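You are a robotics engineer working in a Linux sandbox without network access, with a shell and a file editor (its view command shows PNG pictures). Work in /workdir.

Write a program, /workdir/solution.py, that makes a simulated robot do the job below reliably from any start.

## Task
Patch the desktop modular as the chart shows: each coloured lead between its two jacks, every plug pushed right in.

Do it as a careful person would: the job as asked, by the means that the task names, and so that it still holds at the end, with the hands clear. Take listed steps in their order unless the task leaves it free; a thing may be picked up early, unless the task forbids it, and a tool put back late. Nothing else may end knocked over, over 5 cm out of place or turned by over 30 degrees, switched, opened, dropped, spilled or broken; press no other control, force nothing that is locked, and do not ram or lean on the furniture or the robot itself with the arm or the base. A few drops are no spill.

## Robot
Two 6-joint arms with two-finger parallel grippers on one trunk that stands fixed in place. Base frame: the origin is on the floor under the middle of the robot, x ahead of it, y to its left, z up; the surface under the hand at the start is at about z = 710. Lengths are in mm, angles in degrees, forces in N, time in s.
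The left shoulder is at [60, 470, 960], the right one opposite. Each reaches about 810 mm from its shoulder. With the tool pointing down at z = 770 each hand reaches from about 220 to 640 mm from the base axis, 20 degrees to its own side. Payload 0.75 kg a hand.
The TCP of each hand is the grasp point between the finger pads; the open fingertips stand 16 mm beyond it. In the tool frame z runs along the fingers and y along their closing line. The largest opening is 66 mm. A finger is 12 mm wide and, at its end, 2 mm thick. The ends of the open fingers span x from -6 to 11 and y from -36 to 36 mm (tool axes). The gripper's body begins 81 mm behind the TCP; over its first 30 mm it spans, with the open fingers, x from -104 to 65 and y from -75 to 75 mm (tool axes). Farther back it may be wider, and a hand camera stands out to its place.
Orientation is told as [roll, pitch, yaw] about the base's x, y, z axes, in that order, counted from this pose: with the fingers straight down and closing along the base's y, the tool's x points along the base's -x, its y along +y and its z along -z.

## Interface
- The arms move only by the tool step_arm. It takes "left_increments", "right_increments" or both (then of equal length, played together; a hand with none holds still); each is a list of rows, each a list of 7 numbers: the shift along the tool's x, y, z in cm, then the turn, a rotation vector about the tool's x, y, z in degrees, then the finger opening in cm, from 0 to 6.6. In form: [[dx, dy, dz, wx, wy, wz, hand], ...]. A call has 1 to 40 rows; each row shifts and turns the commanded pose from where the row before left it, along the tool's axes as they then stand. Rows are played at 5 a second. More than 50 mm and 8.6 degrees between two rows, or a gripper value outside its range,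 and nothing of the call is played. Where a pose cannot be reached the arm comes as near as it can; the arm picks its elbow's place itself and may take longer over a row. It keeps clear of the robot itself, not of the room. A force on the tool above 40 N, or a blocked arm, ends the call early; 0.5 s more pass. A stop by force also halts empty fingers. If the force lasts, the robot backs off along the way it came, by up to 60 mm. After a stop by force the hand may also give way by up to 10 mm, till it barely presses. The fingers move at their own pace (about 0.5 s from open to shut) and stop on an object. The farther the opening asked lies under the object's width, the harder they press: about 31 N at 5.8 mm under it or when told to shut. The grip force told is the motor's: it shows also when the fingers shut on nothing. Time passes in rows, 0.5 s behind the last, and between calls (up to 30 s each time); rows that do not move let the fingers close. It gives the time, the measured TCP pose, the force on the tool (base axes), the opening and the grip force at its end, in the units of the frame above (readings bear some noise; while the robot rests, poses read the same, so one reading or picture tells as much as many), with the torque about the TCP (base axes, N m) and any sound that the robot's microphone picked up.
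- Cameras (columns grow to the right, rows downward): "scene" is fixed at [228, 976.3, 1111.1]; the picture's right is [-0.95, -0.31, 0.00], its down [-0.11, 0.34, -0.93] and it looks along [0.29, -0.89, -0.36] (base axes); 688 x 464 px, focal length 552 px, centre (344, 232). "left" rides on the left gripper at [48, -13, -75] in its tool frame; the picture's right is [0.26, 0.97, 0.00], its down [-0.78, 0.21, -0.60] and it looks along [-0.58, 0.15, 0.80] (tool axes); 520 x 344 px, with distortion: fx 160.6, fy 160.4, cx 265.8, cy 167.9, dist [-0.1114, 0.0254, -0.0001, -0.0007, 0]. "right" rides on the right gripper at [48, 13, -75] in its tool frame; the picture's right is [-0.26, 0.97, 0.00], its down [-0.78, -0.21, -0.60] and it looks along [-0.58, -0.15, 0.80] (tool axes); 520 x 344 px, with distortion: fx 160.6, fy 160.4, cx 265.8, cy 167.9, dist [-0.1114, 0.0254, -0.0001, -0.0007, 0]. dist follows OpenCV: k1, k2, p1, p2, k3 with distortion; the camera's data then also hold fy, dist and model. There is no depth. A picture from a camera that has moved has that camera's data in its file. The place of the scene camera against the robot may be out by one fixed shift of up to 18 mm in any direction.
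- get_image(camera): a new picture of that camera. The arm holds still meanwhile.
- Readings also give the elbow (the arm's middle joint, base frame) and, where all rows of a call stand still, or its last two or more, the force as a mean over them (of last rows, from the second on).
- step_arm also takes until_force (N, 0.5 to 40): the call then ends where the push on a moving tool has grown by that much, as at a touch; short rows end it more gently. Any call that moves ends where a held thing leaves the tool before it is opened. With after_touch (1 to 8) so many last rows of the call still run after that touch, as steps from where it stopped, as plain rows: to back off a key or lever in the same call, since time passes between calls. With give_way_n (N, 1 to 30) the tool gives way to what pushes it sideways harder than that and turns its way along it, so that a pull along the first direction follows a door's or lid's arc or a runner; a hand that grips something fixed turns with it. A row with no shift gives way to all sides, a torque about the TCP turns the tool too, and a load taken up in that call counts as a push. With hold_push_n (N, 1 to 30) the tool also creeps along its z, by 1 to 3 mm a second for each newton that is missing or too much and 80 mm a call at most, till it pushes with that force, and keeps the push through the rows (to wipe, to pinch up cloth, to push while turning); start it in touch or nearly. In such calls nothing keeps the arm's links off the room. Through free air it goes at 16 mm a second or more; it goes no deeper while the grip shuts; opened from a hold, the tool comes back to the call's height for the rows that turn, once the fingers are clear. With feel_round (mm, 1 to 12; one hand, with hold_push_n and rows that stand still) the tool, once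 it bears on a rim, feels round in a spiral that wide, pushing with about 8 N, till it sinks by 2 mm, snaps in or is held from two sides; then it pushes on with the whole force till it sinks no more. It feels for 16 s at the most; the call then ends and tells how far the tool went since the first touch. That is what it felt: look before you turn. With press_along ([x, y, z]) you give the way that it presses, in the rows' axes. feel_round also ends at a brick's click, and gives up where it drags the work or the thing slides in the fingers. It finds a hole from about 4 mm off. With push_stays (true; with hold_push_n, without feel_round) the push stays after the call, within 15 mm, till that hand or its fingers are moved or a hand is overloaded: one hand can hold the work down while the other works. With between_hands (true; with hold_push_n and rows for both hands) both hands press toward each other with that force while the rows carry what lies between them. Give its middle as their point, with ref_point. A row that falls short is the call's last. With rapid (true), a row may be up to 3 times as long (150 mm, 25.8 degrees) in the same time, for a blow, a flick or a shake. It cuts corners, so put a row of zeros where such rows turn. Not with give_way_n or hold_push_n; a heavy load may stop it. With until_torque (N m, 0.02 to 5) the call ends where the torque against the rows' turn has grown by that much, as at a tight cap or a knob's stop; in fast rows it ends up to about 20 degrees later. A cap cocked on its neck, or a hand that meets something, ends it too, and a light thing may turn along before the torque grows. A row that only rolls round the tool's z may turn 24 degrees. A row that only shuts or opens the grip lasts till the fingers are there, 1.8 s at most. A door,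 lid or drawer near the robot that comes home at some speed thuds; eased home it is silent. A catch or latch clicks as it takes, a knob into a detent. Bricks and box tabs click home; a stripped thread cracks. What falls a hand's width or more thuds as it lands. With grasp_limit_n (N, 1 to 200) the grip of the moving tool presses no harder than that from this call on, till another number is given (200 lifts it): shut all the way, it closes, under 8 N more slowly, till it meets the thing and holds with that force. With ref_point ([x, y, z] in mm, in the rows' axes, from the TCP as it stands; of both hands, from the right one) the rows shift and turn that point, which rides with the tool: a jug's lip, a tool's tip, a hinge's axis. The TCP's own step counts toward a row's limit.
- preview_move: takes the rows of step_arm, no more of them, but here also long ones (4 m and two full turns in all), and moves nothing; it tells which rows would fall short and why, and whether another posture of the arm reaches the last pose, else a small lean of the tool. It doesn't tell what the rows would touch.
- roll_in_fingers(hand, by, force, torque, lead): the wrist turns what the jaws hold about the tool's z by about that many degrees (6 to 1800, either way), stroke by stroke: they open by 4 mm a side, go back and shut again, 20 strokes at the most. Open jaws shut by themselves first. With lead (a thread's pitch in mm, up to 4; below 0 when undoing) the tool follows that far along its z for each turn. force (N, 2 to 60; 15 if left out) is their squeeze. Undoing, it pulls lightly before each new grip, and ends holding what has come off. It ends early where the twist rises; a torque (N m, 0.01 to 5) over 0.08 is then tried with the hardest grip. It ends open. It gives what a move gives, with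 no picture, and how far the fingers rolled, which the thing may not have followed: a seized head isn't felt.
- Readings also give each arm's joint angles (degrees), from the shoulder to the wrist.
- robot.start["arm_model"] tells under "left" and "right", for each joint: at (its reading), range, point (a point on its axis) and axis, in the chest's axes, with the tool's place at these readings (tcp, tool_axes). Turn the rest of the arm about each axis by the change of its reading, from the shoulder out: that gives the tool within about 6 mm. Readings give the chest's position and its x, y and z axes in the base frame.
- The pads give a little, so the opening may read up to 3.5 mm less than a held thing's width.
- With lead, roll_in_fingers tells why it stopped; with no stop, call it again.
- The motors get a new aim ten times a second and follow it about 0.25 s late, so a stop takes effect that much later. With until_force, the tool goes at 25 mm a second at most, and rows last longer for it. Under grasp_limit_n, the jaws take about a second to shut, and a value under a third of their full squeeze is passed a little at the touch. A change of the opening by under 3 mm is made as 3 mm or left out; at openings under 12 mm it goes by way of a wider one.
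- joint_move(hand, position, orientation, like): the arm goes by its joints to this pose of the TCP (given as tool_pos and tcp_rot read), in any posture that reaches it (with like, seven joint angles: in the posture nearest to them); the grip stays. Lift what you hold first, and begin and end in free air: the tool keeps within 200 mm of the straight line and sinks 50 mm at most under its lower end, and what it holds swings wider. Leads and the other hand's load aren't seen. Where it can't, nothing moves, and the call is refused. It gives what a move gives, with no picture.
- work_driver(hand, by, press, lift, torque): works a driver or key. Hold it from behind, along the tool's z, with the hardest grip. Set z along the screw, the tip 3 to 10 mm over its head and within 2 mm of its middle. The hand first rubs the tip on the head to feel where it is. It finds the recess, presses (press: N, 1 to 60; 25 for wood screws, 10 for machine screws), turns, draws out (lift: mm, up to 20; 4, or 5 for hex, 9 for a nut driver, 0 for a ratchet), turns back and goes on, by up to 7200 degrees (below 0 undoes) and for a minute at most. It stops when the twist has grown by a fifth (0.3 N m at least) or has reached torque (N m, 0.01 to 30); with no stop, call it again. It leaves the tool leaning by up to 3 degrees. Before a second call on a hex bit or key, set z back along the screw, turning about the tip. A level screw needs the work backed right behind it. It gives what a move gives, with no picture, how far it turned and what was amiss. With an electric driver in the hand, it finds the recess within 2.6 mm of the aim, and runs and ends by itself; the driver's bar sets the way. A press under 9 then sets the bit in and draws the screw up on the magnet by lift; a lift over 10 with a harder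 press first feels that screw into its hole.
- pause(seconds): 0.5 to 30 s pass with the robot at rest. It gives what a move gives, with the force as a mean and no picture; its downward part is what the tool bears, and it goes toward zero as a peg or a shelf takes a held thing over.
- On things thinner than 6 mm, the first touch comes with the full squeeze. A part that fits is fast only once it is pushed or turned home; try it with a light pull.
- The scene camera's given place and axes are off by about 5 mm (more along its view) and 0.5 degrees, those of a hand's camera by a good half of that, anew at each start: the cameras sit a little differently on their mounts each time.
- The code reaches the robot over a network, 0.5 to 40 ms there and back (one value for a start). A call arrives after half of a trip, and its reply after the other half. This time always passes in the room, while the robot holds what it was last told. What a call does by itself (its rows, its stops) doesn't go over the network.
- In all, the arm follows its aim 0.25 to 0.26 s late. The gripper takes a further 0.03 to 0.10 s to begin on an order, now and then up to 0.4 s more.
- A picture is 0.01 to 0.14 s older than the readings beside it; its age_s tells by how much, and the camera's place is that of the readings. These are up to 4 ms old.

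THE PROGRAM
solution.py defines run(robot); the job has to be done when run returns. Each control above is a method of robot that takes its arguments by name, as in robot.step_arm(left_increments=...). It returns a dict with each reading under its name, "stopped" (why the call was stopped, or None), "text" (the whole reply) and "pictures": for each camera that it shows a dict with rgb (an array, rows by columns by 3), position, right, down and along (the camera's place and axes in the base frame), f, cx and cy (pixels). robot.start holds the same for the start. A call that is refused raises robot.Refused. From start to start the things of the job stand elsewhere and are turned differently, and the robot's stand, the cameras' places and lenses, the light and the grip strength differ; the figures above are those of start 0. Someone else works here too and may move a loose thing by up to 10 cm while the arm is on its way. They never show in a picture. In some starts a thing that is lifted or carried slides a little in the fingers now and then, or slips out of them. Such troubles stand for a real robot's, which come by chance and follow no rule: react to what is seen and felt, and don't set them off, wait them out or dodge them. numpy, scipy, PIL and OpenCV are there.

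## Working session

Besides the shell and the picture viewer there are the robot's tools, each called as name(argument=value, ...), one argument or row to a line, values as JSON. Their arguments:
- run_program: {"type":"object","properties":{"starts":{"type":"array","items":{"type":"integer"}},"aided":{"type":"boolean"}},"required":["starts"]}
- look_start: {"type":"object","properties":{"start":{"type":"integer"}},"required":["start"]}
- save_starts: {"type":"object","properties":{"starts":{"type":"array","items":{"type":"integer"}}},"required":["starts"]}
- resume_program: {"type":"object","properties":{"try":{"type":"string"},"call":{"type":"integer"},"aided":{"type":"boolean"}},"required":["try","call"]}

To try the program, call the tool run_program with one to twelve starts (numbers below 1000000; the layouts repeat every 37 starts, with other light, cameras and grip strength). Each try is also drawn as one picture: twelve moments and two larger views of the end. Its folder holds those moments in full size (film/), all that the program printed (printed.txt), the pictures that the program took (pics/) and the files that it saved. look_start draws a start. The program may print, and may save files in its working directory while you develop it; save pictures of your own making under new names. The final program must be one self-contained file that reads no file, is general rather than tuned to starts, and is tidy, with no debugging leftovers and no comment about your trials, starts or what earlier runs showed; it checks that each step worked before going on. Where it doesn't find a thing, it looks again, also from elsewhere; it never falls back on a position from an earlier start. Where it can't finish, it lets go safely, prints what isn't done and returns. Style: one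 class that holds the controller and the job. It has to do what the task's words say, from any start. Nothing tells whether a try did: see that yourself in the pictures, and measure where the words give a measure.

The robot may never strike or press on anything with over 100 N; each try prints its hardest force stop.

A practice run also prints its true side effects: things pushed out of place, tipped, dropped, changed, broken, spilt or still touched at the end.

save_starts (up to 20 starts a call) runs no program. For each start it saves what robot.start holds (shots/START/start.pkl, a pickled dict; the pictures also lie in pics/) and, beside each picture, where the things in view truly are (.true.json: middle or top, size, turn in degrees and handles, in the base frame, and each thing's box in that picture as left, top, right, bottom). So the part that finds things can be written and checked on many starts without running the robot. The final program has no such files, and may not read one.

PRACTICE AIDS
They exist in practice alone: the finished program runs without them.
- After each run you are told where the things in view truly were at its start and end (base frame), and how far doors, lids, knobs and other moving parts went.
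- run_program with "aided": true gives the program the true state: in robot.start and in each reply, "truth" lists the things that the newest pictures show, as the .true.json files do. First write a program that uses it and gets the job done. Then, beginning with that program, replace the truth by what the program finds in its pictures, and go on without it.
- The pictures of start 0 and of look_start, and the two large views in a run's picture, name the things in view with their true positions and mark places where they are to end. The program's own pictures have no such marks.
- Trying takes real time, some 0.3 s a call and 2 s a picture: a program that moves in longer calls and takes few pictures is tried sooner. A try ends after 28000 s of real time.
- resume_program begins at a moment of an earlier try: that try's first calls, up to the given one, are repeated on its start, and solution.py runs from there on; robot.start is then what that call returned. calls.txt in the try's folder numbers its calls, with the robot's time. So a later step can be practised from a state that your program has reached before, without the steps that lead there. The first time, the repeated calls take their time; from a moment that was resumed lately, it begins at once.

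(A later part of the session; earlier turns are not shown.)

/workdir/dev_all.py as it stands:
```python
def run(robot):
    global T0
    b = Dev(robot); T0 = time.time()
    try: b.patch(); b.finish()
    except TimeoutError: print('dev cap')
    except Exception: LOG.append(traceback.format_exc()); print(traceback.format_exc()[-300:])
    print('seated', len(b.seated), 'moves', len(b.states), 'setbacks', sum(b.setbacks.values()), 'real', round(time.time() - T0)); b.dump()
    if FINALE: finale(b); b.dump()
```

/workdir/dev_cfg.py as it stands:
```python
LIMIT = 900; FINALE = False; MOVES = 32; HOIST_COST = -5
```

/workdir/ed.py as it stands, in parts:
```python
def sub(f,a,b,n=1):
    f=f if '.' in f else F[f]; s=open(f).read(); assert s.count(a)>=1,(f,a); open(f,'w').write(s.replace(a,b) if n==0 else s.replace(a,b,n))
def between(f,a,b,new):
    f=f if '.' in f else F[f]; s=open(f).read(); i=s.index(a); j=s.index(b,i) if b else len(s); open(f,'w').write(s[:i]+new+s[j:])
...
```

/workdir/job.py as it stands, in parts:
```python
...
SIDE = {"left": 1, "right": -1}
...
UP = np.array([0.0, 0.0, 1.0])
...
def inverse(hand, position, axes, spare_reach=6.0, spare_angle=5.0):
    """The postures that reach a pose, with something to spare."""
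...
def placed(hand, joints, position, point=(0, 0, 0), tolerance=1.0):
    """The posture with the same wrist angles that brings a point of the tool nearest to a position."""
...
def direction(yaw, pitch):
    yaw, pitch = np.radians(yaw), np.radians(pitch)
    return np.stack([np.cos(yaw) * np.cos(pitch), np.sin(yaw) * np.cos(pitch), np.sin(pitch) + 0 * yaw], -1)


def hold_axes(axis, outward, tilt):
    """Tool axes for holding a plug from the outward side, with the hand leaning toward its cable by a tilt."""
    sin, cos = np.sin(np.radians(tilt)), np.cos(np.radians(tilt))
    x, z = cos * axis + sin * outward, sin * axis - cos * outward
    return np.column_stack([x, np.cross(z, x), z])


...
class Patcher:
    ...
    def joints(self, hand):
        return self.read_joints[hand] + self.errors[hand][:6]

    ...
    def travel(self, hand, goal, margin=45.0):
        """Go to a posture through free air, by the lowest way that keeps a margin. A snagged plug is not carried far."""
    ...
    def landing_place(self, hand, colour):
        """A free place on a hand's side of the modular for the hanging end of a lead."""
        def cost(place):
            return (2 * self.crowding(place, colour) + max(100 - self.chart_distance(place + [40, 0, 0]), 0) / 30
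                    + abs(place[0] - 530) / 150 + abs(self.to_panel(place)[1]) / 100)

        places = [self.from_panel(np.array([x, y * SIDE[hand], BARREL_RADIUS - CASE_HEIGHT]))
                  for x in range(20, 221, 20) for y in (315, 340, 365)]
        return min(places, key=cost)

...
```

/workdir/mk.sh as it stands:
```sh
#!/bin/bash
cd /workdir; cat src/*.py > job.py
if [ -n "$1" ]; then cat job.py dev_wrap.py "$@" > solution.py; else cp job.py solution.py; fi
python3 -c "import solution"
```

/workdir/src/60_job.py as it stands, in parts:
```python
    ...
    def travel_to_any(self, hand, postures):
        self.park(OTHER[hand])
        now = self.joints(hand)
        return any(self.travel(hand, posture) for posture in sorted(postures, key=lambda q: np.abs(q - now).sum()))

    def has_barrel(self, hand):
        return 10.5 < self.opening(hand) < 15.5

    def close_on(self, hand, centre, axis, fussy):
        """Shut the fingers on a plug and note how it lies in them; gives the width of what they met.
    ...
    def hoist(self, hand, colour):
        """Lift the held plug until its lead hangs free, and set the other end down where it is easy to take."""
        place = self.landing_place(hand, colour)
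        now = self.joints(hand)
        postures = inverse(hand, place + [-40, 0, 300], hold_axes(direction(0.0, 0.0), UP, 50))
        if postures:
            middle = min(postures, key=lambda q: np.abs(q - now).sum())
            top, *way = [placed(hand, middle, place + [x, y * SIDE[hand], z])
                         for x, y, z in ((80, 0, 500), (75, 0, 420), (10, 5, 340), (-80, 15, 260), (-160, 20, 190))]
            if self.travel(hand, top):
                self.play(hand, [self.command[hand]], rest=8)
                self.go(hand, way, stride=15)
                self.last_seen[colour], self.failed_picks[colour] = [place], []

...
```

```bash
cd /workdir; for s in 0 2 5 8 10 23; do echo "#### $s"; python3 lg.py 029_start$s; done; sed -n 30,48p /tmp/top.txt
```

```text
#### 0
P[400,64,745,-2] 
65 pur: R45 [564,-188 y12] m1.2>51HOIST C47,1(p0.9 m0.5 e0.8) C48,1 inspect_hold hoist[536,-265] T-3 s8:1 s16:6 W1.2/21.8 =51 
101 pur: R33 [477,-278 y-43] m1.2>42 C34,0 T-2 s9:1 s14:3 push29:9SNAP =42 
142 pur: R54 51 m1.5>51 M16@0.9/16 push31:16SNAP 
160 yel: L33 [595,270 y23] m0.8>01HOIST C33,2 hoist[528,366] T-2 s6:4 T-3 s10:3 s14:6 W2.0/22.0 =01 
236 yel: L25 [496,366 y52 r-10] m0.4>02 C26,-3 T-3 s6:1 T-1,-5 s10:1 s13:2 W1.4/22.0 =02 
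279 yel: L54 02 m1.6>10 M18@0.9/17 pull1:-1 forget (0, 2) -> None T0,-2 s9:2 s13:2 push29:9SNAP =10 
318 yel: L36 01 m1.6>01 M15@0.9/14 push30:17SNAP 
336 ora: L33 [676,363 y30] m1.0>00HOIST C33,-1 hoist[528,366] T-2 s10:2 s16:7 W1.8/12.9 =00 
384 ora:
#### 2
P[397,-62,742,3] 
56 yel: L45 [666,227 y-3] m1.2>01HOIST C46,-1 hoist[531,274] T-3 s9:1 s13:5 W1.1/22.0 =01 
93 yel: L33 [528,296 y58] m0.9>10 C41,-6 C42,-7 inspect_hold T-1,-0,-1,-2 s10:1 s12:2 push31:9SNAP =10 
149 yel: L36 01 m1.6>01 M16@0.6/16 push30:9SNAP 
167 pur: R45 [588,-316 y2] m1.2>51HOIST C45,1 hoist[561,-380] T-3 s8:2 s12:3 W0.9/22.0 =51 
210 pur: R33 [544,-311 y-14] m0.8>42 C33,1 T-3 s8:1 s12:1 push30:7SNAP =42 
249 pur: R36 51 m1.5>51 M11@0.7/11 push31:12SNAP 
266 gre: R45 [473,-397 y16] m1.4>40HOIST C43,2 hoist[519,-358] T-3 s3:1 T-7 s11:1 s13:1 W2.3/8.5 =40 
312 gre:
#### 5
P[480,-57,745,1] 
57 yel: L45 [650,228 y-1] m1.2>01HOIST C45,1 hoist[534,264] T-4 s8:1 s14:3 W1.6/22.0 =01 
89 yel: L45 [518,268 y9] m1.4>10 FORCE width16.9 take_looseFAIL 
106 yel: L40 [520,279 y32] m0.9>10 C40,-0 T-4 s8:1 s14:3 push30:9SNAP =10 
146 yel: L36 01 m1.6>01 M18@0.9/17 width13.7 push31~15SNAP 
166 pur: R45 [607,-330 y-10] m1.3>51HOIST C46,2 hoist[533,-366] T-2 s3:1 T-6 s11:3 s14:6 W1.6/22.0 =51 
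215 pur: R45 [531,-376 y-24] m1.4>42 C51,6 C50,6 inspect_hold T-3 s10:1 s12:1 push32:20SNAP =42 
260 pur: R36 51 m1.5>51 M15@0.7/14 push31:12SNAP 
277 gre: R40 [731,-331 y5] m0.9>40HOIST C42,-0 hoist[533,-366] T-2 s9:2 s15:5 W1.0/15.3 =40 
321 gre:
#### 8
P[421,-117,742,2] OOR 
84 pur: R45 [559,-394 y4] m1.3>51HOIST C58,3(p0.9 m0.4 e0.7) C49,1 inspect_hold hoist[562,-356] T-2 s8:1 s12:5 W1.4/21.5 =51 
116 pur: R36 51 m1.6>51HOIST M14@0.8/13 width14.2 gripFAIL take_standingFAIL 
134 pur: R36 51 m1.5>51HOIST M14@0.8/14 pull3:-4 forget (5, 1) -> None hoist[572,-350] T-4 s8:1 s12:3 W0.9/12.2 =51 
168 pur: R15 [571,-351 y-10 r10] m-0.2>42 C14,2(p0.8 m0.6 e0.9) inspect_hold T-1,-4 s9:1 s13~7 push15~21 W0.9/22.0 =42 
220 pur: R36 51 m1.5>51 M13@0.8/13 push29:4SNAP 
240 pur: R36 42 m1.6>42 M15@0.9/15 push32:15SNAP 
258 yel: L45 [485,173 y-6] m1.4>01HOIST C46,-1 hoist[530,202] T-0,1,1,2,1,1,1,1 enterFAIL C44,-1 inspect_hold T-2 s8:3 s14:5 W0.8/22.0 =01 
345 yel:
#### 10
P[404,58,742,-6] 
52 pur: R45 [562,-228 y1] m1.3>51HOIST C47,0 hoist[472,-267] T-2 s8:3 s13:4 W1.5/21.8 =51 
86 pur: R33 [450,-275 y-41] m1.2>42 C31,-0 T-2,-5 s9:1 s13:3 push19~21 W0.3/22.0 =42 
138 pur: R36 51 m1.5>51 M12@0.9/12 push30:7SNAP 
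153 pur: R54 42 m1.6>42 M18@0.9/17 push31:8SNAP 
168 yel: L45 [562,328 y0] m1.3>01HOIST C46,1 hoist[453,368] T-3 s8:1 s16~8 W1.7/22.0 =01 
213 yel: L33 [443,368 y42] m1.2>10 C34,0 T-1,1,-2 s4:1 T-0,2,-0,1,1 enterFAIL C28,2 inspect_hold T-2,-2 s5:1 T0,-1,-2 s9:2 s16~7 push30:15SNAP =10 
315 yel: L36 01 m1.6>01 M19@0.8/18 push32:13SNAP 
331 gre:
#### 23
P[372,-80,741,-1] 
53 pur: R25 [646,-269 y-5] m0.7>51HOIST C25,1 hoist[441,-381] T-1,-2 s10:2 s14:4 W1.5/22.0 =51 
91 pur: R33 [464,-324 y-23 r10] m0.6>42 C35,2 T-0,-2 s10:1 s14:2 push30~11SNAP =42 
136 pur: R36 51 m1.6>51 M16@0.9/15 push32:11SNAP 
153 yel: L45 [515,230 y8] m1.4>01HOIST C45,1 hoist[528,251] T-3 s10:2 s15~8 W1.2/22.0 =01 
196 yel: L33 [494,217 y24] m0.9>10 C34,0 T-1,1,1,1,1,1,-1 s8:3 s18~8 push29:8SNAP =10 
262 yel: L36 01 m1.6>01 M18@0.9/17 push31:14SNAP 
280 gre: R45 [528,-391 y-9] m1.4>40HOIST C46,0 hoist[521,-379] T-3 s10:2 s13:3 W1.2/7.6 =40 
327 gre:
--
top - 21:10:21 up  9:12,  0 users,  load average: 1.05, 0.84, 0.44
Tasks: 104 total, 2 running, 101 sleep, 1 d-sleep, 0 stopped, 0 zombie
%Cpu(s): 32.1 us,  2.5 sy,  0.0 ni, 61.6 id,  0.0 wa,  0.0 hi,  0.1 si,  3.7 st 
MiB Mem :   3984.7 total,   2429.6 free,   1399.9 used,    390.0 buff/cache     
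MiB Swap:      0.0 total,      0.0 free,      0.0 used.   2584.8 avail Mem 

  PID USER      PR  NI    VIRT    RES    SHR S  %CPU  %MEM     TIME+ COMMAND
 8509 agent     20   0  615912 192260  58920 S  16.9   4.7   0:18.99 python3.13
 8501 agent     20   0  654612 231676  59440 S  13.5   5.7   0:18.62 python3.13
--
top - 21:11:21 up  9:13,  0 users,  load average: 0.52, 0.71, 0.42
Tasks: 105 total, 1 running, 104 sleep, 0 d-sleep, 0 stopped, 0 zombie
%Cpu(s):  9.4 us,  1.8 sy,  0.0 ni, 86.2 id,  0.0 wa,  0.0 hi,  0.1 si,  2.6 st 
MiB Mem :   3984.7 total,   2433.1 free,   1400.2 used,    386.2 buff/cache     
MiB Swap:      0.0 total,      0.0 free,      0.0 used.   2584.6 avail Mem 

  PID USER      PR  NI    VIRT    RES    SHR S  %CPU  %MEM     TIME+ COMMAND
 8509 agent     20   0  670444 248200  59760 S  11.3   6.1   0:25.80 python3.13
```

```bash
cd /workdir; python3 lg.py 029_start10 213 314 f; python3 lg.py 029_start23 196 261 f; python3 lg.py 029_start8 258 345 f; python3 lg.py 029_start2 93 148 f;  python3 lg.py 029_start5 89 106 f; grep -h '====' runs/029_start8/log.txt | tail -2; grep -h enter_jack runs/029_start10/log.txt | tail -3
```

```text
=01 
213 yel: F[([424,207,766],1),([450,366,717],89)] L33 [443,368 y42] m1.2>10 L[0.1,-1.4,-1.5] C34,0 R1 [-0.6 -0.7 -0.9] T(0.8,0.4,-1.1) T(5.3,-1.1,1.3) T(2.3,0.1,-1.9) s7 4:1(2.3,0.9) T(1.6,-0.4,-0.5) T(-0.4,-1.0,1.5) T(3.1,0.1,-0.2) T(-1.6,1.2,1.4) T(1.4,3.5,1.4) enterFAIL C28,2 inspect_hold R1 [-0.1 -0.9 -1.1] T(1.2,0.1,-1.5) T(1.1,-0.1,-2.5) s9 5:1(1.3,0.7) T(4.3,0.2,0.2) T(2.2,0.2,-1.1) T(1.2,0.0,-2.3) s8 6:1(1.3,1.5) 9:2(1.5,1.2) s12 10:1(1.5,1.0) 16~7(0.4,0.6) s37 16:1(0.2,0.2) 17:6(0.2,0.3) 18~9(0.7,-0.4) 19:9(0.7,-0.7) 20~14(0.7,-0.0) 20:14(0.8,-0.7) 28~20(0.8,0.3) 30:15(1.0,-0.2) SNAP
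=01 
196 yel: F[([389,87,767],1),([496,211,717],90)] L33 [494,217 y24] m0.9>10 L[0.6,-0.6,-2.5] C34,0 R2 [-0.2 1. -0.2] T(2.6,-0.1,-0.6) T(-0.5,-0.6,1.0) T(1.1,0.1,0.7) T(-1.1,1.0,0.9) T(1.8,1.6,1.0) T(-2.7,-0.2,0.8) T(3.7,0.6,-0.7) s7 4:1(4.5,1.2) 8:3(4.3,0.9) s12 8:1(4.1,0.0) 8:6(4.0,-0.1) 18~8(-0.7,0.1) s37 18:1(-0.5,-1.3) 19:6(-0.8,-1.3) 23~8(-0.9,-0.5) 26:7(-1.0,-0.6) 29:8(-1.0,-0.9) SNAP

258 yel: F[([481,184,717],90),([478,144,717],90)] L45 [485,173 y-6] m1.4>01HOIST L[1.1,-1.4,-2.1] C46,-1 hoist[530,202] R3 [-0.2 0.4 0.1] T(1.1,-1.5,-0.0) T(2.3,2.6,1.4) T(0.0,-1.4,0.8) T(-0.6,0.8,1.6) T(1.9,0.5,1.2) T(-2.5,0.1,1.3) T(4.6,0.2,1.4) T(0.6,-1.1,0.9) enterFAIL C44,-1 inspect_hold R6 [0.3 0.6 0.1] T(1.1,-2.3,-2.1) s7 5:1(1.4,-1.2) 8:3(0.9,-1.5) s12 9:1(0.6,-2.3) 11:4(0.8,-2.0) 14:5(-0.2,-1.9) W0.8/22.0 =01 
345 yel:
=01 
93 yel: F[([401,99,769],1),([529,287,718],82)] L33 [528,296 y58] m0.9>10 L[-0.1,0.2,1.4] C41,-6 C42,-7 inspect_hold R3 [-1.  0.6 0.7] T(1.4,0.5,-0.8) T(-0.4,-2.2,-0.4) T(1.0,-0.1,-0.9) T(3.3,0.1,-2.2) s8 6:1(3.9,-0.1) 10:1(3.6,-0.1) s12 11:1(3.9,-0.5) 12:2(3.3,-0.3) s37 13:1(3.3,-0.2) 15:4(3.3,0.0) 15:3(3.2,0.4) 18~8(1.5,0.1) 18:6(1.4,-0.2) 20~10(1.9,-0.3) 23:10(2.1,-0.3) 27:10(2.3,-0.5) 29:9(2.2,-0.7) 31:9(2.0,-0.7) SNAP
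=01 
89 yel: F[([476,105,768],1),([514,272,718],82)] L45 [518,268 y9] m1.4>10 L[0.9,0.2,-1.6] FORCE width16.9 take_looseFAIL 
106 yel:
258 ==== yellow  t 765 cpu 38 rss 567
345 ==== yellow  t 1013 cpu 43 rss 567
207  enter_jack (0, 1) q [ 51.  27. 123. -92.  33. 134.] -> ([418.4 209.9 742.1], 15.95)
270  enter_jack (1, 0) q [ 56.  26. 111. -86.  43. 127.] -> None
303  enter_jack (1, 0) q [ 61.  52.  83. -67.  72. 133.] -> ([453.9 143.9 742.2], 15.60)
```

```bash
cd /workdir && python3 - <<'E'
from ed import *
between('job','''        now = self.joints(hand)
        postures = inverse(hand, place + [-40, 0, 300]''','''            if self.travel(hand, top):''','''        now = self.joints(hand)
        postures = [q for yaw in (-25, 0, 25) for q in inverse(hand, place + [-40, 0, 300], hold_axes(direction(yaw, 0.0), UP, 50))]
        if postures:
            middle = min(postures, key=lambda q: np.abs(q - now).sum())
            top, *way = [placed(hand, middle, place + ahead * direction(-25.0 * SIDE[hand], 0.0) + height * UP)
                         for ahead, height in ((80, 500), (75, 420), (10, 340), (-75, 260), (-140, 190))]
''')
sub('plan','for y in (315, 340, 365)]','for y in (330, 350, 370)]')
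E
sed -n '/def hoist/,/def hover/p' src/60_job.py; cat ed.py | head -30
```

```text
    def hoist(self, hand, colour):
        """Lift the held plug until its lead hangs free, and set the other end down where it is easy to take."""
        place = self.landing_place(hand, colour)
        now = self.joints(hand)
        postures = [q for yaw in (-25, 0, 25) for q in inverse(hand, place + [-40, 0, 300], hold_axes(direction(yaw, 0.0), UP, 50))]
        if postures:
            middle = min(postures, key=lambda q: np.abs(q - now).sum())
            top, *way = [placed(hand, middle, place + ahead * direction(-25.0 * SIDE[hand], 0.0) + height * UP)
                         for ahead, height in ((80, 500), (75, 420), (10, 340), (-75, 260), (-140, 190))]
            if self.travel(hand, top):
                self.play(hand, [self.command[hand]], rest=8)
                self.go(hand, way, stride=15)
                self.last_seen[colour], self.failed_picks[colour] = [place], []

    def hover(self, hand, jack):
def sub(f,a,b,n=1):
    f=f if '.' in f else F[f]; s=open(f).read(); assert s.count(a)>=1,(f,a); open(f,'w').write(s.replace(a,b) if n==0 else s.replace(a,b,n))
def between(f,a,b,new):
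    f=f if '.' in f else F[f]; s=open(f).read(); i=s.index(a); j=s.index(b,i) if b else len(s); open(f,'w').write(s[:i]+new+s[j:])
F={'head':'src/10_head.py','vis':'src/20_vision.py','cls':'src/30_class.py','plugs':'src/40_plugs.py','plan':'src/50_plan.py','job':'src/60_job.py'}
```

```bash
cd /workdir && awk '$1>=95 && $1<=106' runs/029_start5/log.txt | cut -c1-260; echo 'LIMIT = 2700; FINALE = True; MOVES = 32; HOIST_COST = -5' > dev_cfg.py && ./mk.sh dev_cfg.py dev_all.py; (timeout 3600 sh -c 'while true; do free -m | sed -n 2p; sleep 60; done' > /tmp/top.txt &)
```

```text
102  lower at [ 0.9  0.2 -1.6] F [-11.7   6.9  15.1] -> 1.60
103    STOP step_arm 'stopped in row 1 (left hand): the force on the tool passed its limit at 40 N (the readings are from after the stop); the commanded pose is now the measured one'
104  swing_to left to [  37.   43.  114. -111.   32.  -32.] -> True
105  close_on 25.9  -> 16.90
106  take_loose  -> False
106 ==== yellow  t 264 cpu 21 rss 336
```

run_program(
  starts=[0,2,5,7,8,10,13,23,34],
  aided=true,
)

```text
start 0: the program ran to its end; ended at 1349 s after 933 calls; force stops 1, the hardest at 40 N; side effects: none; picture: runs/030_start0/film.png
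truly, at the start (base frame, mm): blue patch lead middle [465.0, 554.0, 713.0]; blue patch plug middle [608.0, 513.0, 717.0], turned -114.0 degrees; blue patch plug middle [591.0, 476.0, 717.0], turned -114.0 degrees; orange patch lead middle [545.0, 336.0, 713.0]; orange patch plug middle [674.0, 366.0, 717.0], turned -63.0 degrees; orange patch plug middle [692.0, 330.0, 717.0], turned -63.0 degrees; yellow patch lead middle [448.0, 278.0, 713.0]; yellow patch plug middle [580.0, 308.0, 717.0], turned -66.0 degrees; yellow patch plug middle [597.0, 272.0, 717.0], turned -65.0 degrees; purple patch lead middle [427.0, -234.0, 713.0]; purple patch plug middle [567.0, -187.0, 717.0], turned -79.0 degrees; purple patch plug middle [575.0, -226.0, 717.0], turned -79.0 degrees; green patch lead middle [550.0, -201.0, 715.0]; green patch plug middle [690.0, -226.0, 717.0], turned -101.0 degrees; red patch lead middle [461.0, -348.0, 713.0]; red patch plug middle [604.0, -385.0, 717.0], turned -112.0 degrees
truly, at the end (base frame, mm): blue patch lead middle [274.0, 59.0, 739.0]; blue patch plug middle [270.0, 204.0, 717.0], turned 176.0 degrees; blue patch plug middle [382.0, 24.0, 757.0], turned -94.0 degrees; orange patch lead middle [338.0, -72.0, 786.0]; orange patch plug middle [427.0, -98.0, 755.0], turned -10.0 degrees; orange patch plug middle [340.0, 23.0, 754.0], turned -103.0 degrees; yellow patch lead middle [404.0, 240.0, 779.0]; yellow patch plug middle [376.0, 210.0, 754.0], turned 3.0 degrees; yellow patch plug middle [420.0, 150.0, 755.0], turned -68.0 degrees; purple patch lead middle [417.0, -9.0, 783.0]; purple patch plug middle [386.0, -99.0, 754.0], turned 87.0 degrees; purple patch plug middle [342.0, -39.0, 754.0], turned 109.0 degrees; green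 patch lead middle [429.0, -191.0, 713.0]; green patch plug middle [574.0, -182.0, 717.0], turned -106.0 degrees; green patch plug middle [570.0, -239.0, 717.0], turned -107.0 degrees; red patch lead middle [461.0, -349.0, 713.0]
dev cap
seated 7 moves 24 setbacks 20.5 real 3106
TRUE OK 6 of 12

start 2: the program ran to its end; ended at 1268 s after 870 calls; force stops 0; side effects: none; picture: runs/030_start2/film.png
truly, at the start (base frame, mm): blue patch lead middle [411.0, 411.0, 713.0]; blue patch plug middle [557.0, 439.0, 717.0], turned -87.0 degrees; blue patch plug middle [559.0, 399.0, 717.0], turned -87.0 degrees; orange patch lead middle [503.0, 234.0, 715.0]; orange patch plug middle [615.0, 321.0, 717.0], turned -67.0 degrees; orange patch plug middle [651.0, 284.0, 717.0], turned -64.0 degrees; yellow patch lead middle [519.0, 208.0, 716.0]; yellow patch plug middle [666.0, 216.0, 716.0], turned -93.0 degrees; yellow patch plug middle [665.0, 186.0, 716.0], turned -95.0 degrees; purple patch lead middle [433.0, -305.0, 713.0]; purple patch plug middle [580.0, -285.0, 717.0], turned -90.0 degrees; purple patch plug middle [580.0, -325.0, 717.0], turned -90.0 degrees; green patch lead middle [315.0, -422.0, 713.0]; green patch plug middle [454.0, -368.0, 717.0], turned -77.0 degrees; green patch plug middle [463.0, -407.0, 717.0], turned -76.0 degrees; red patch lead middle [498.0, -414.0, 713.0]
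truly, at the end (base frame, mm): blue patch lead middle [411.0, 411.0, 713.0]; blue patch plug middle [557.0, 439.0, 717.0], turned -87.0 degrees; blue patch plug middle [559.0, 399.0, 717.0], turned -87.0 degrees; orange patch lead middle [452.0, -140.0, 796.0]; orange patch plug middle [370.0, -90.0, 755.0], turned 37.0 degrees; orange patch plug middle [462.0, -208.0, 754.0], turned -171.0 degrees; yellow patch lead middle [431.0, 87.0, 771.0]; yellow patch plug middle [400.0, 98.0, 754.0], turned 95.0 degrees; yellow patch plug middle [446.0, 39.0, 754.0], turned 115.0 degrees; purple patch lead middle [453.0, -133.0, 788.0]; purple patch plug middle [374.0, -152.0, 754.0], turned -117.0 degrees; purple patch plug middle [420.0, -211.0, 754.0], turned 79.0 degrees; green patch lead middle [446.0, 3.0, 789.0]; green patch plug middle [359.0, 96.0, 754.0], turned 134.0 degrees; green patch plug middle [458.0, -146.0, 754.0], turned -159.0 degrees; red patch lead middle [477.0, -178.0, 803.0]
dev cap
seated 8 moves 23 setbacks 19.0 real 2764
TRUE OK 8 of 12

start 5: the program ran to its end; ended at 1356 s after 956 calls; force stops 0; side effects: none; picture: runs/030_start5/film.png
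truly, at the start (base frame, mm): blue patch lead middle [402.0, 458.0, 713.0]; blue patch plug middle [547.0, 428.0, 717.0], turned -110.0 degrees; blue patch plug middle [534.0, 390.0, 717.0], turned -110.0 degrees; orange patch lead middle [501.0, 283.0, 713.0]; orange patch plug middle [646.0, 314.0, 717.0], turned -86.0 degrees; orange patch plug middle [649.0, 274.0, 717.0], turned -86.0 degrees; yellow patch lead middle [501.0, 213.0, 713.0]; yellow patch plug middle [648.0, 231.0, 717.0], turned -91.0 degrees; yellow patch plug middle [648.0, 191.0, 717.0], turned -91.0 degrees; purple patch lead middle [466.0, -289.0, 713.0]; purple patch plug middle [615.0, -288.0, 717.0], turned -101.0 degrees; purple patch plug middle [607.0, -327.0, 717.0], turned -101.0 degrees; green patch lead middle [587.0, -366.0, 713.0]; green patch plug middle [732.0, -328.0, 717.0], turned -87.0 degrees; green patch plug middle [734.0, -368.0, 717.0], turned -87.0 degrees; red patch lead middle [561.0, -506.0, 713.0]
truly, at the end (base frame, mm): blue patch lead middle [402.0, 458.0, 713.0]; blue patch plug middle [547.0, 428.0, 717.0], turned -110.0 degrees; blue patch plug middle [534.0, 390.0, 717.0], turned -110.0 degrees; orange patch lead middle [496.0, -220.0, 783.0]; orange patch plug middle [510.0, -328.0, 717.0], turned -50.0 degrees; orange patch plug middle [529.0, -205.0, 770.0], turned 87.0 degrees; yellow patch lead middle [437.0, 39.0, 775.0]; yellow patch plug middle [520.0, 43.0, 754.0], turned 78.0 degrees; yellow patch plug middle [476.0, 104.0, 754.0], turned -87.0 degrees; purple patch lead middle [422.0, -140.0, 769.0]; purple patch plug middle [487.0, -206.0, 754.0], turned -106.0 degrees; purple patch plug middle [443.0, -145.0, 754.0], turned 101.0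 degrees; green patch lead middle [461.0, -6.0, 783.0]; green patch plug middle [434.0, 103.0, 754.0], turned -73.0 degrees; green patch plug middle [527.0, -142.0, 754.0], turned -178.0 degrees; red patch lead middle [561.0, -506.0, 713.0]
dev cap
seated 6 moves 23 setbacks 22.0 real 2746
TRUE OK 6 of 12

start 7: the program ran to its end; ended at 1450 s after 998 calls; force stops 2, the hardest at 40 N; side effects: none; picture: runs/030_start7/film.png
truly, at the start (base frame, mm): blue patch lead middle [474.0, 471.0, 713.0]; blue patch plug middle [613.0, 523.0, 717.0], turned -77.0 degrees; blue patch plug middle [622.0, 484.0, 717.0], turned -77.0 degrees; orange patch lead middle [435.0, 403.0, 714.0]; orange patch plug middle [587.0, 421.0, 717.0], turned -92.0 degrees; orange patch plug middle [576.0, 390.0, 717.0], turned -82.0 degrees; yellow patch lead middle [398.0, 358.0, 714.0]; yellow patch plug middle [541.0, 334.0, 717.0], turned -111.0 degrees; yellow patch plug middle [536.0, 297.0, 717.0], turned -107.0 degrees; purple patch lead middle [421.0, -223.0, 713.0]; purple patch plug middle [565.0, -187.0, 717.0], turned -84.0 degrees; purple patch plug middle [569.0, -227.0, 717.0], turned -84.0 degrees; green patch lead middle [462.0, -311.0, 714.0]; green patch plug middle [605.0, -270.0, 717.0], turned -83.0 degrees; green patch plug middle [610.0, -309.0, 717.0], turned -82.0 degrees; red patch lead middle [493.0, -348.0, 714.0]
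truly, at the end (base frame, mm): blue patch lead middle [474.0, 471.0, 713.0]; blue patch plug middle [613.0, 523.0, 717.0], turned -77.0 degrees; blue patch plug middle [622.0, 484.0, 717.0], turned -77.0 degrees; orange patch lead middle [484.0, -81.0, 788.0]; orange patch plug middle [499.0, -105.0, 754.0], turned -67.0 degrees; orange patch plug middle [427.0, 26.0, 754.0], turned -62.0 degrees; yellow patch lead middle [526.0, 183.0, 772.0]; yellow patch plug middle [486.0, 207.0, 754.0], turned 72.0 degrees; yellow patch plug middle [522.0, 142.0, 754.0], turned 2.0 degrees; purple patch lead middle [480.0, -20.0, 770.0]; purple patch plug middle [421.0, -36.0, 755.0], turned -145.0 degrees; purple patch plug middle [457.0, -101.0, 754.0], turned 82.0 degrees; green patch lead middle [513.0, 108.0, 809.0]; green patch plug middle [444.0, 211.0, 759.0], turned -125.0 degrees; green patch plug middle [505.0, -43.0, 755.0], turned 178.0 degrees; red patch lead middle [408.0, 239.0, 777.0]
dev cap
seated 7 moves 27 setbacks 29.5 real 3014
TRUE OK 7 of 12

start 8: the program ran to its end; ended at 1214 s after 858 calls; force stops 0; side effects: none; picture: runs/030_start8/film.png
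truly, at the start (base frame, mm): blue patch lead middle [556.0, 262.0, 714.0]; blue patch plug middle [701.0, 262.0, 717.0], turned -90.0 degrees; blue patch plug middle [701.0, 222.0, 717.0], turned -90.0 degrees; orange patch lead middle [450.0, 249.0, 713.0]; orange patch plug middle [597.0, 263.0, 717.0], turned -93.0 degrees; orange patch plug middle [596.0, 223.0, 717.0], turned -92.0 degrees; yellow patch lead middle [333.0, 176.0, 713.0]; yellow patch plug middle [481.0, 184.0, 717.0], turned -95.0 degrees; yellow patch plug middle [478.0, 144.0, 717.0], turned -95.0 degrees; purple patch lead middle [420.0, -365.0, 715.0]; purple patch plug middle [568.0, -343.0, 717.0], turned -88.0 degrees; purple patch plug middle [566.0, -382.0, 717.0], turned -87.0 degrees; green patch lead middle [316.0, -396.0, 714.0]; green patch plug middle [462.0, -415.0, 718.0], turned -107.0 degrees; green patch plug middle [452.0, -458.0, 717.0], turned -107.0 degrees; red patch lead middle [574.0, -439.0, 713.0]
truly, at the end (base frame, mm): blue patch lead middle [398.0, -76.0, 784.0]; blue patch plug middle [423.0, -138.0, 754.0], turned 103.0 degrees; blue patch plug middle [378.0, -78.0, 755.0], turned -56.0 degrees; orange patch lead middle [465.0, -200.0, 777.0]; orange patch plug middle [381.0, -140.0, 758.0], turned 82.0 degrees; orange patch plug middle [471.0, -259.0, 754.0], turned 177.0 degrees; yellow patch lead middle [389.0, -17.0, 779.0]; yellow patch plug middle [459.0, -12.0, 754.0], turned 73.0 degrees; yellow patch plug middle [413.0, 48.0, 754.0], turned -50.0 degrees; purple patch lead middle [410.0, -268.0, 773.0]; purple patch plug middle [384.0, -202.0, 755.0], turned -110.0 degrees; purple patch plug middle [430.0, -262.0, 754.0], turned 73.0 degrees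; green patch lead middle [387.0, -66.0, 791.0]; green patch plug middle [371.0, 46.0, 755.0], turned -94.0 degrees; green patch plug middle [468.0, -197.0, 754.0], turned 179.0 degrees; red patch lead middle [574.0, -441.0, 713.0]
dev cap
seated 9 moves 19 setbacks 12.0 real 2830
TRUE OK 9 of 12

start 10: the program ran to its end; ended at 1237 s after 894 calls; force stops 0; side effects: none; picture: runs/030_start10/film.png
truly, at the start (base frame, mm): blue patch lead middle [569.0, 433.0, 716.0]; blue patch plug middle [705.0, 404.0, 717.0], turned -95.0 degrees; blue patch plug middle [701.0, 364.0, 717.0], turned -95.0 degrees; orange patch lead middle [418.0, 360.0, 714.0]; orange patch plug middle [559.0, 409.0, 717.0], turned -77.0 degrees; orange patch plug middle [564.0, 375.0, 717.0], turned -77.0 degrees; yellow patch lead middle [421.0, 311.0, 714.0]; yellow patch plug middle [569.0, 324.0, 717.0], turned -90.0 degrees; yellow patch plug middle [568.0, 289.0, 717.0], turned -90.0 degrees; purple patch lead middle [416.0, -212.0, 713.0]; purple patch plug middle [563.0, -193.0, 717.0], turned -90.0 degrees; purple patch plug middle [563.0, -233.0, 717.0], turned -90.0 degrees; green patch lead middle [429.0, -291.0, 713.0]; green patch plug middle [576.0, -271.0, 717.0], turned -90.0 degrees; green patch plug middle [575.0, -311.0, 717.0], turned -90.0 degrees; red patch lead middle [320.0, -460.0, 713.0]
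truly, at the end (base frame, mm): blue patch lead middle [397.0, 125.0, 804.0]; blue patch plug middle [369.0, 89.0, 754.0], turned 23.0 degrees; blue patch plug middle [404.0, 23.0, 755.0], turned 152.0 degrees; orange patch lead middle [448.0, -63.0, 785.0]; orange patch plug middle [432.0, -105.0, 755.0], turned 157.0 degrees; orange patch plug middle [362.0, 27.0, 755.0], turned -67.0 degrees; yellow patch lead middle [507.0, 176.0, 782.0]; yellow patch plug middle [424.0, 208.0, 754.0], turned 75.0 degrees; yellow patch plug middle [459.0, 141.0, 754.0], turned 37.0 degrees; purple patch lead middle [407.0, -19.0, 779.0]; purple patch plug middle [355.0, -35.0, 755.0], turned -71.0 degrees; purple patch plug middle [391.0, -101.0, 754.0], turned 95.0 degrees; green patch lead middle [425.0, 89.0, 772.0]; green patch plug middle [382.0, 212.0, 755.0], turned -168.0 degrees; green patch plug middle [439.0, -44.0, 755.0], turned -166.0 degrees; red patch lead middle [320.0, -460.0, 713.0]
dev cap
seated 10 moves 20 setbacks 14.5 real 2870
TRUE OK 10 of 12

start 13: the program ran to its end; ended at 1464 s after 1029 calls; force stops 3, the hardest at 40 N; side effects: none; picture: runs/030_start13/film.png
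truly, at the start (base frame, mm): blue patch lead middle [345.0, 421.0, 713.0]; blue patch plug middle [482.0, 478.0, 717.0], turned -75.0 degrees; blue patch plug middle [493.0, 439.0, 717.0], turned -75.0 degrees; orange patch lead middle [382.0, 346.0, 713.0]; orange patch plug middle [529.0, 367.0, 717.0], turned -89.0 degrees; orange patch plug middle [530.0, 327.0, 717.0], turned -89.0 degrees; yellow patch lead middle [447.0, 242.0, 713.0]; yellow patch plug middle [588.0, 281.0, 717.0], turned -78.0 degrees; yellow patch plug middle [597.0, 242.0, 717.0], turned -78.0 degrees; purple patch lead middle [375.0, -302.0, 713.0]; purple patch plug middle [506.0, -231.0, 717.0], turned -69.0 degrees; purple patch plug middle [520.0, -268.0, 717.0], turned -69.0 degrees; green patch lead middle [491.0, -302.0, 717.0]; green patch plug middle [640.0, -312.0, 717.0], turned -104.0 degrees; green patch plug middle [630.0, -350.0, 717.0], turned -104.0 degrees; red patch lead middle [278.0, -413.0, 713.0]
truly, at the end (base frame, mm): blue patch lead middle [345.0, 421.0, 713.0]; blue patch plug middle [482.0, 478.0, 717.0], turned -75.0 degrees; blue patch plug middle [493.0, 439.0, 717.0], turned -75.0 degrees; orange patch lead middle [397.0, -83.0, 765.0]; orange patch plug middle [427.0, -148.0, 754.0], turned 116.0 degrees; orange patch plug middle [421.0, 32.0, 751.0], turned -96.0 degrees; yellow patch lead middle [387.0, 67.0, 777.0]; yellow patch plug middle [371.0, 160.0, 754.0], turned 93.0 degrees; yellow patch plug middle [416.0, 100.0, 754.0], turned -13.0 degrees; purple patch lead middle [406.0, -56.0, 789.0]; purple patch plug middle [385.0, -150.0, 754.0], turned 82.0 degrees; purple patch plug middle [340.0, -90.0, 754.0], turned 67.0 degrees;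 green patch lead middle [390.0, 55.0, 812.0]; green patch plug middle [424.0, -85.0, 769.0], turned -135.0 degrees; green patch plug middle [329.0, 158.0, 771.0], turned 161.0 degrees; red patch lead middle [278.0, -413.0, 713.0]
dev cap
seated 4 moves 30 setbacks 40.5 real 3150
TRUE OK 5 of 12

start 23: the program ran to its end; ended at 1255 s after 942 calls; force stops 0; side effects: none; picture: runs/030_start23/film.png
truly, at the start (base frame, mm): blue patch lead middle [391.0, 408.0, 713.0]; blue patch plug middle [537.0, 387.0, 717.0], turned -106.0 degrees; blue patch plug middle [527.0, 348.0, 717.0], turned -106.0 degrees; orange patch lead middle [478.0, 324.0, 713.0]; orange patch plug middle [626.0, 317.0, 717.0], turned -100.0 degrees; orange patch plug middle [619.0, 277.0, 717.0], turned -100.0 degrees; yellow patch lead middle [374.0, 187.0, 713.0]; yellow patch plug middle [517.0, 225.0, 717.0], turned -83.0 degrees; yellow patch plug middle [522.0, 185.0, 717.0], turned -83.0 degrees; purple patch lead middle [498.0, -274.0, 734.0]; purple patch plug middle [641.0, -274.0, 717.0], turned -96.0 degrees; purple patch plug middle [637.0, -314.0, 717.0], turned -96.0 degrees; green patch lead middle [383.0, -349.0, 713.0]; green patch plug middle [531.0, -355.0, 717.0], turned -100.0 degrees; green patch plug middle [524.0, -394.0, 717.0], turned -100.0 degrees; red patch lead middle [512.0, -450.0, 713.0]
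truly, at the end (base frame, mm): blue patch lead middle [391.0, 408.0, 713.0]; blue patch plug middle [537.0, 387.0, 717.0], turned -106.0 degrees; blue patch plug middle [527.0, 348.0, 717.0], turned -106.0 degrees; orange patch lead middle [466.0, -62.0, 796.0]; orange patch plug middle [392.0, -161.0, 766.0], turned -57.0 degrees; orange patch plug middle [431.0, 87.0, 766.0], turned -35.0 degrees; yellow patch lead middle [391.0, 59.0, 772.0]; yellow patch plug middle [389.0, 86.0, 754.0], turned 93.0 degrees; yellow patch plug middle [432.0, 25.0, 754.0], turned -73.0 degrees; purple patch lead middle [408.0, -145.0, 779.0]; purple patch plug middle [393.0, -223.0, 754.0], turned 115.0 degrees; purple patch plug middle [350.0, -162.0, 754.0], turned -71.0 degrees; green patch lead middle [411.0, -26.0, 780.0]; green patch plug middle [434.0, -161.0, 755.0], turned 44.0 degrees; green patch plug middle [347.0, 86.0, 754.0], turned -141.0 degrees; red patch lead middle [371.0, 10.0, 796.0]
dev cap
seated 8 moves 17 setbacks 19.0 real 3299
TRUE OK 6 of 12

start 34: the program ran to its end; ended at 1144 s after 834 calls; force stops 3, the hardest at 40 N; side effects: none; picture: runs/030_start34/film.png
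truly, at the start (base frame, mm): blue patch lead middle [483.0, 453.0, 713.0]; blue patch plug middle [631.0, 456.0, 717.0], turned -96.0 degrees; blue patch plug middle [627.0, 417.0, 717.0], turned -96.0 degrees; orange patch lead middle [412.0, 350.0, 713.0]; orange patch plug middle [559.0, 363.0, 717.0], turned -93.0 degrees; orange patch plug middle [557.0, 323.0, 717.0], turned -93.0 degrees; yellow patch lead middle [404.0, 260.0, 713.0]; yellow patch plug middle [549.0, 289.0, 717.0], turned -86.0 degrees; yellow patch plug middle [552.0, 249.0, 717.0], turned -86.0 degrees; purple patch lead middle [551.0, -174.0, 739.0]; purple patch plug middle [687.0, -218.0, 717.0], turned -119.0 degrees; purple patch plug middle [668.0, -252.0, 717.0], turned -119.0 degrees; green patch lead middle [391.0, -284.0, 713.0]; green patch plug middle [537.0, -311.0, 717.0], turned -108.0 degrees; green patch plug middle [524.0, -349.0, 717.0], turned -108.0 degrees; red patch lead middle [537.0, -410.0, 713.0]
truly, at the end (base frame, mm): blue patch lead middle [483.0, 454.0, 713.0]; blue patch plug middle [631.0, 456.0, 717.0], turned -96.0 degrees; blue patch plug middle [627.0, 418.0, 717.0], turned -97.0 degrees; orange patch lead middle [414.0, 347.0, 713.0]; orange patch plug middle [564.0, 352.0, 717.0], turned -90.0 degrees; orange patch plug middle [558.0, 337.0, 717.0], turned -88.0 degrees; yellow patch lead middle [481.0, 126.0, 773.0]; yellow patch plug middle [472.0, 158.0, 755.0], turned 98.0 degrees; yellow patch plug middle [509.0, 93.0, 754.0], turned -19.0 degrees; purple patch lead middle [484.0, -69.0, 777.0]; purple patch plug middle [411.0, -86.0, 754.0], turned 157.0 degrees; purple patch plug middle [447.0, -151.0, 754.0], turned 101.0 degrees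; green patch lead middle [491.0, 44.0, 780.0]; green patch plug middle [494.0, -93.0, 754.0], turned -132.0 degrees; green patch plug middle [430.0, 161.0, 754.0], turned -83.0 degrees; red patch lead middle [475.0, 3.0, 791.0]
dev cap
seated 8 moves 17 setbacks 15.0 real 2707
TRUE OK 6 of 12
```

```bash
cd /workdir; sort -k3 -n /tmp/top.txt | tail -1; for s in 0 2 5 ; do echo "#### $s"; python3 lg.py 030_start$s; done
```

```text
Mem:            3984        2250        1675          13         300        1734
#### 0
P[400,64,745,-2] 
65 yel: L33 [580,305 y23] m0.9>01HOIST C34,-0 hoist[529,381] T-2 s5:1 T1,1,0,0,-0,-1 s2:4 T-2 s3:1 enterFAIL C13,-1 inspect_hold T-3 s9:1 s14:3 W1.1/13.7 =01 
147 yel: L36 01 m1.3>01HOIST M16@0.9/15 pull3:-1 forget (0, 1) -> None hoist[529,381] T-4 s9:1 s12:1 W1.8/22.0 =01 
182 yel: L45 [600,300 y-24] m1.1>10 C79,18 C32,2 inspect_hold T-2 s9:3 s13~8 push19:14 W1.0/22.0 =10 
227 yel: L36 01 m1.3>01 M13@0.9/11 push32:6SNAP 
243 yel: L36 10 m1.5>10 M20@1.0/19 push30:17SNAP 
260 pur: OOR R45 [565,-188 y12] m1.2>51HOIST C47,0(p0.9 m0.5 e0.8) C47,-0 inspect_hold hoist[536,-280] T-3 s9:3 s18:9 W1.0/21.3 =51 
307 pur: R45 [547,-210 y16] m1.2>42 C48,10 C48,10 inspect_hold LAY[437,-284,717] 
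337 pur: R33 [434,-295 y-46] m1.2>42 C36,0 T-3 s10:1 s16:3 push30:8SNAP =42 
376 pur: R54 51 m1.5>51 M17@0.9/17 push31:13SNAP 
394 ora: L40 [673,363 y26] m1.3>02HOIST C40,-1 hoist[529,381] T-3 s10:2 s13:1 W1.5/19.6 =02 
437 ora: L33 [520,327 y24] m0.9>32 C33,0 T-2 s8:1 s16:6 push21~20 W1.2/22.0 =32 
485 ora: L46 02 m1.5>50 M17@0.9/15 pull1:-3 forget (0, 2) -> None T-3 s9:5 s13:1 push30:10SNAP =50 
522 ora: L54 32 m1.5>32 M22@0.8/21 push32:16SNAP 
543 blu: L45 [609,509 y-24] m1.4>02HOIST C46,1 hoist[529,381] T-1,0,0,-1 s9:1 s15~8 W0.6/20.9 =02 
600 blu: L45 [508,382 y16] m1.4>31 C46,0 T-3 s10:2 s12:1 push29:8SNAP =31 
643 blu: L54 02 m1.5>22 strain18 SNAG[390,59,853] strain22 SNAG[389,97,887] FORCE M14@0.0/30 width1.1 gripFAIL take_standingFAIL 
666 blu: L54 02 m1.4>22 refind[379,54,744,2]T M29@0.1 width0.0 forget (0, 2) -> None gripFAIL take_standingFAIL 
684 blu: L40 [371,-11,778 y-105] m0.6>22 take_looseFAIL 
703 blu: L33 [370,-13,779 y-106] m-0.0>22 take_looseFAIL 
733 blu: L40 [369,-12,780 y-107 r10] m-0.4>22 take_looseFAIL 
764 blu: L40 [370,-12,779 y-106 r-10] m-0.9>22 take_looseFAIL 
795 blu: L33 [370,-12,779 y-106 r10] m-1.5>22 take_looseFAIL 
825 blu: L54 31 m1.4>00HOIST M32@0.9/30 pull25:-28 take_standingFAIL 
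903 blu: 
BAD blue (0, 2) [270.0, 204.0, 717.0] 90 
BAD blue (3, 1) [382.0, 24.0, 757.0] 1 
BAD green (5, 0) [574.0, -182.0, 717.0] 90 
BAD green (5, 0) [570.0, -239.0, 717.0] 90 
TRUE OK 6 believed 7
#### 2
P[397,-62,742,3] 
56 yel: L45 [667,228 y-3] m1.2>01HOIST C46,-1 hoist[530,290] T-3 s8:1 s13:5 W1.5/22.0 =01 
90 yel: L33 [544,259 y42] m0.9>10 C42,-0 C42,-1 inspect_hold T-2 s2:5 T-4 s11:1 s12:1 push29:19 W0.9/19.2 =10 
148 yel: L36 01 m1.6>01 M17@0.7/16 width13.7 push32~16SNAP 
166 yel: R36 10 m1.5>10 M26@0.8/26 push30~10SNAP 
185 pur: R45 [589,-316 y2] m1.2>51HOIST C45,1 hoist[561,-370] T-3 s10:1 s12:1 W1.2/22.0 =51 
229 pur: R45 [548,-357 y18] m1.3>42 width0.0 take_looseFAIL 
246 pur: R33 [593,-323 y-25] m0.9>42 C33,1 T-3 s7:1 s13:1 push31:9SNAP =42 
286 pur: R36 51 m1.5>51 M12@0.8/11 push32:13SNAP 
303 gre: R45 [473,-397 y16] m1.4>40HOIST C46,3 hoist[521,-373] T-4 s4:1 T-4,-4,-4,-4,-6 s14:2 s8:-1 enterFAIL C46,3 inspect_hold T-3 s10:3 s14~10 W2.0/11.6 =40 
385 gre: R54 40 m1.2>40HOIST M12@0.6/11 pull0:-1 forget (4, 0) -> None hoist[521,-373] T-0,-0,-2 s11:1 s13:7 W0.9/12.3 =40 
437 gre: R33 [596,-402,726 y-86 r10] m0.9>02 C36,-4 T-5 s9:1 s15:6 push30:8SNAP =02 
486 gre: R54 40 m1.1>40 M12@0.5/14 push31:16SNAP 
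509 ora: L33 [567,231 y40] m0.8>11HOIST take_looseFAIL 
526 ora: L33 [569,228 y40] m0.1>11HOIST take_looseFAIL 
540 ora: L45 [568,234,733 y23] m0.8>11HOIST width0.0 take_looseFAIL 
556 ora: L25 [570,227 y39] m-0.5>00HOIST C29,-0 strain15 strain13 hoist[530,290] T-5 s8:1 s13:5 W1.8/22.0 =00 
600 ora: R54 00 m0.1>50HOIST M17@0.5/15 strain14 guideFAIL(-6,3,-2) gripFAIL take_standingFAIL 
617 ora: R54 00 m-0.3>50HOIST strain16 guideFAIL(7,-8,-4) gripFAIL take_standingFAIL 
632 ora: L33 [495,218 y28 r-10] m0.7>32 C34,0 T-2 s9:3 s17:6 push29~13SNAP =32 
680 ora: L36 00 m1.4>21 M17@0.9/17 pull-0:-8 forget (0, 0) -> None T-3 s7:1 s14:4 W1.0/22.0 =21 
714 ora: R36 21 m1.6>50 M15@0.9/14 pull-1~-9 forget (2, 1) -> None T-2 s7:3 T0,0,0,0,-3 s7:2 enterFAIL C31,-1(p0.5 m0.9 e0.8) inspect_hold T1,-2 s8:1 s17~11 push29:15SNAP =50 
794 red: R45 [659,-370 y-17] m1.3>52HOIST C46,-4 hoist[521,-373] T-3 s10:2 s13:1 W1.4/21.1 =52 
837 red: 
BAD blue (0, 0) [557.0, 439.0, 717.0] 90 
BAD blue (0, 0) [559.0, 399.0, 717.0] 90 
TRUE OK 8 believed 8
#### 5
P[480,-57,746,1] OOR 
59 yel: L45 [650,228 y-1] m1.2>10HOIST C45,-2 hoist[535,279] T1,-2 s4:1 enterFAIL C45,-0 inspect_hold T-1,0,-3 s11:2 s14:4 W0.6/22.0 =10 
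119 yel: L36 10 m1.2>10HOIST M17@0.9/15 pull-22~-18 forget (1, 0) -> None hoist[535,279] T-2 s2:1 T-3 s10:2 s20~9 W0.8/22.0 =10 
172 yel: L45 [584,335 y56] m1.3>01 C47,-1 T-3 s9:3 s15:3 push31:8SNAP =01 
211 yel: R36 10 m1.2>10 M19@0.8/18 push31:12SNAP 
230 pur: R45 [608,-330 y-10] m1.3>42HOIST C45,1 hoist[534,-381] T-4 s8:1 s14:4 W1.0/22.0 =42 
275 pur: R40 [530,-306 y-12 r10] m0.8>51 C41,3 T-4 s8:1 s12:1 push30:12SNAP =51 
314 pur: R36 42 m1.6>42 M13@0.8/14 push29:9SNAP 
331 gre: R40 [736,-372 y4] m0.9>40HOIST C42,-0 hoist[534,-381] T-2 s8:4 s16:6 W1.0/15.1 =40 
380 gre: R54 40 m1.4>40HOIST M18@0.8/17 pull-7:-12 forget (4, 0) -> None hoist[534,-381] T-4 s9:3 s16:7 W0.8/21.7 =40 
425 gre: R54 40 m1.3>40HOIST M17@0.9/16 pull2:-1 forget (4, 0) -> None hoist[534,-381] T-4 s9:1 s12:3 W0.4/22.0 =40 
474 gre: R45 [575,-286 y6 r10] m0.8>02 C48,2 T-1,1,-0,1,0,0,-1 s11:5 s13:1 push29:8SNAP =02 
552 gre: R54 40 m1.2>40 M12@0.8/11 push31:12SNAP 
574 ora: L45 [649,310 y7] m1.2>11HOIST C45,1 hoist[535,279] T-4 s8:1 s14:4 W1.5/22.0 =11 
620 ora: L40 [501,237 y35] m1.3>32 C40,1 T-2 s9:1 s16:6 push26~20 W0.2/22.0 =32 
669 ora: R36 11 m1.5>50 M16@0.8/15 pull3~-9 forget (1, 1) -> None STOP:and): the held thing left the tool; the commanded pose  take_standingFAIL LAY[483,38,837] 
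691 ora: R36 32 m1.6>50HOIST M27@0.8/26 pull18~-27 take_standingFAIL 
719 ora: R36 32 m1.6>50HOIST M18@0.9/17 pull0:-2 forget (3, 2) -> None hoist[534,-381] T-1,0,-8 s4:-1 T0,-6 s9:1 s15:4 W1.1/16.4 =50 
792 ora: R36 50 m1.2>50HOIST M17@0.8/16 width14.2 gripFAIL take_standingFAIL 
807 ora: R54 50 m1.1>50HOIST M18@0.6/16 pull-1:-8 forget (5, 0) -> None take_standingFAIL LAY[534,-202,790] 
829 ora: R3 [567,-219,763 y-139] m-1.0>NoneHOIST C-0,-3(p0.8 m0.9 e0.6) inspect_hold hoist[534,-381] LAY[478,-391,721] 
861 ora: R45 [474,-394 y-10] m1.4>50HOIST take_looseFAIL 
871 ora: R40 [474,-394 y-11] m0.9>50HOIST C40,2(p0.5 m0.8 e0.7) hoist[534,-381] T-2 s3:1 T-4 s11:4 s15~7 W1.4/21.9 =50 
924 ora: 
BAD blue (0, 0) [547.0, 428.0, 717.0] 90 
BAD blue (0, 0) [534.0, 390.0, 717.0] 90 
BAD orange (5, 1) [510.0, -328.0, 717.0] 90 
BAD orange (5, 0) [529.0, -205.0, 770.0] 1 
TRUE OK 6 believed 6
```

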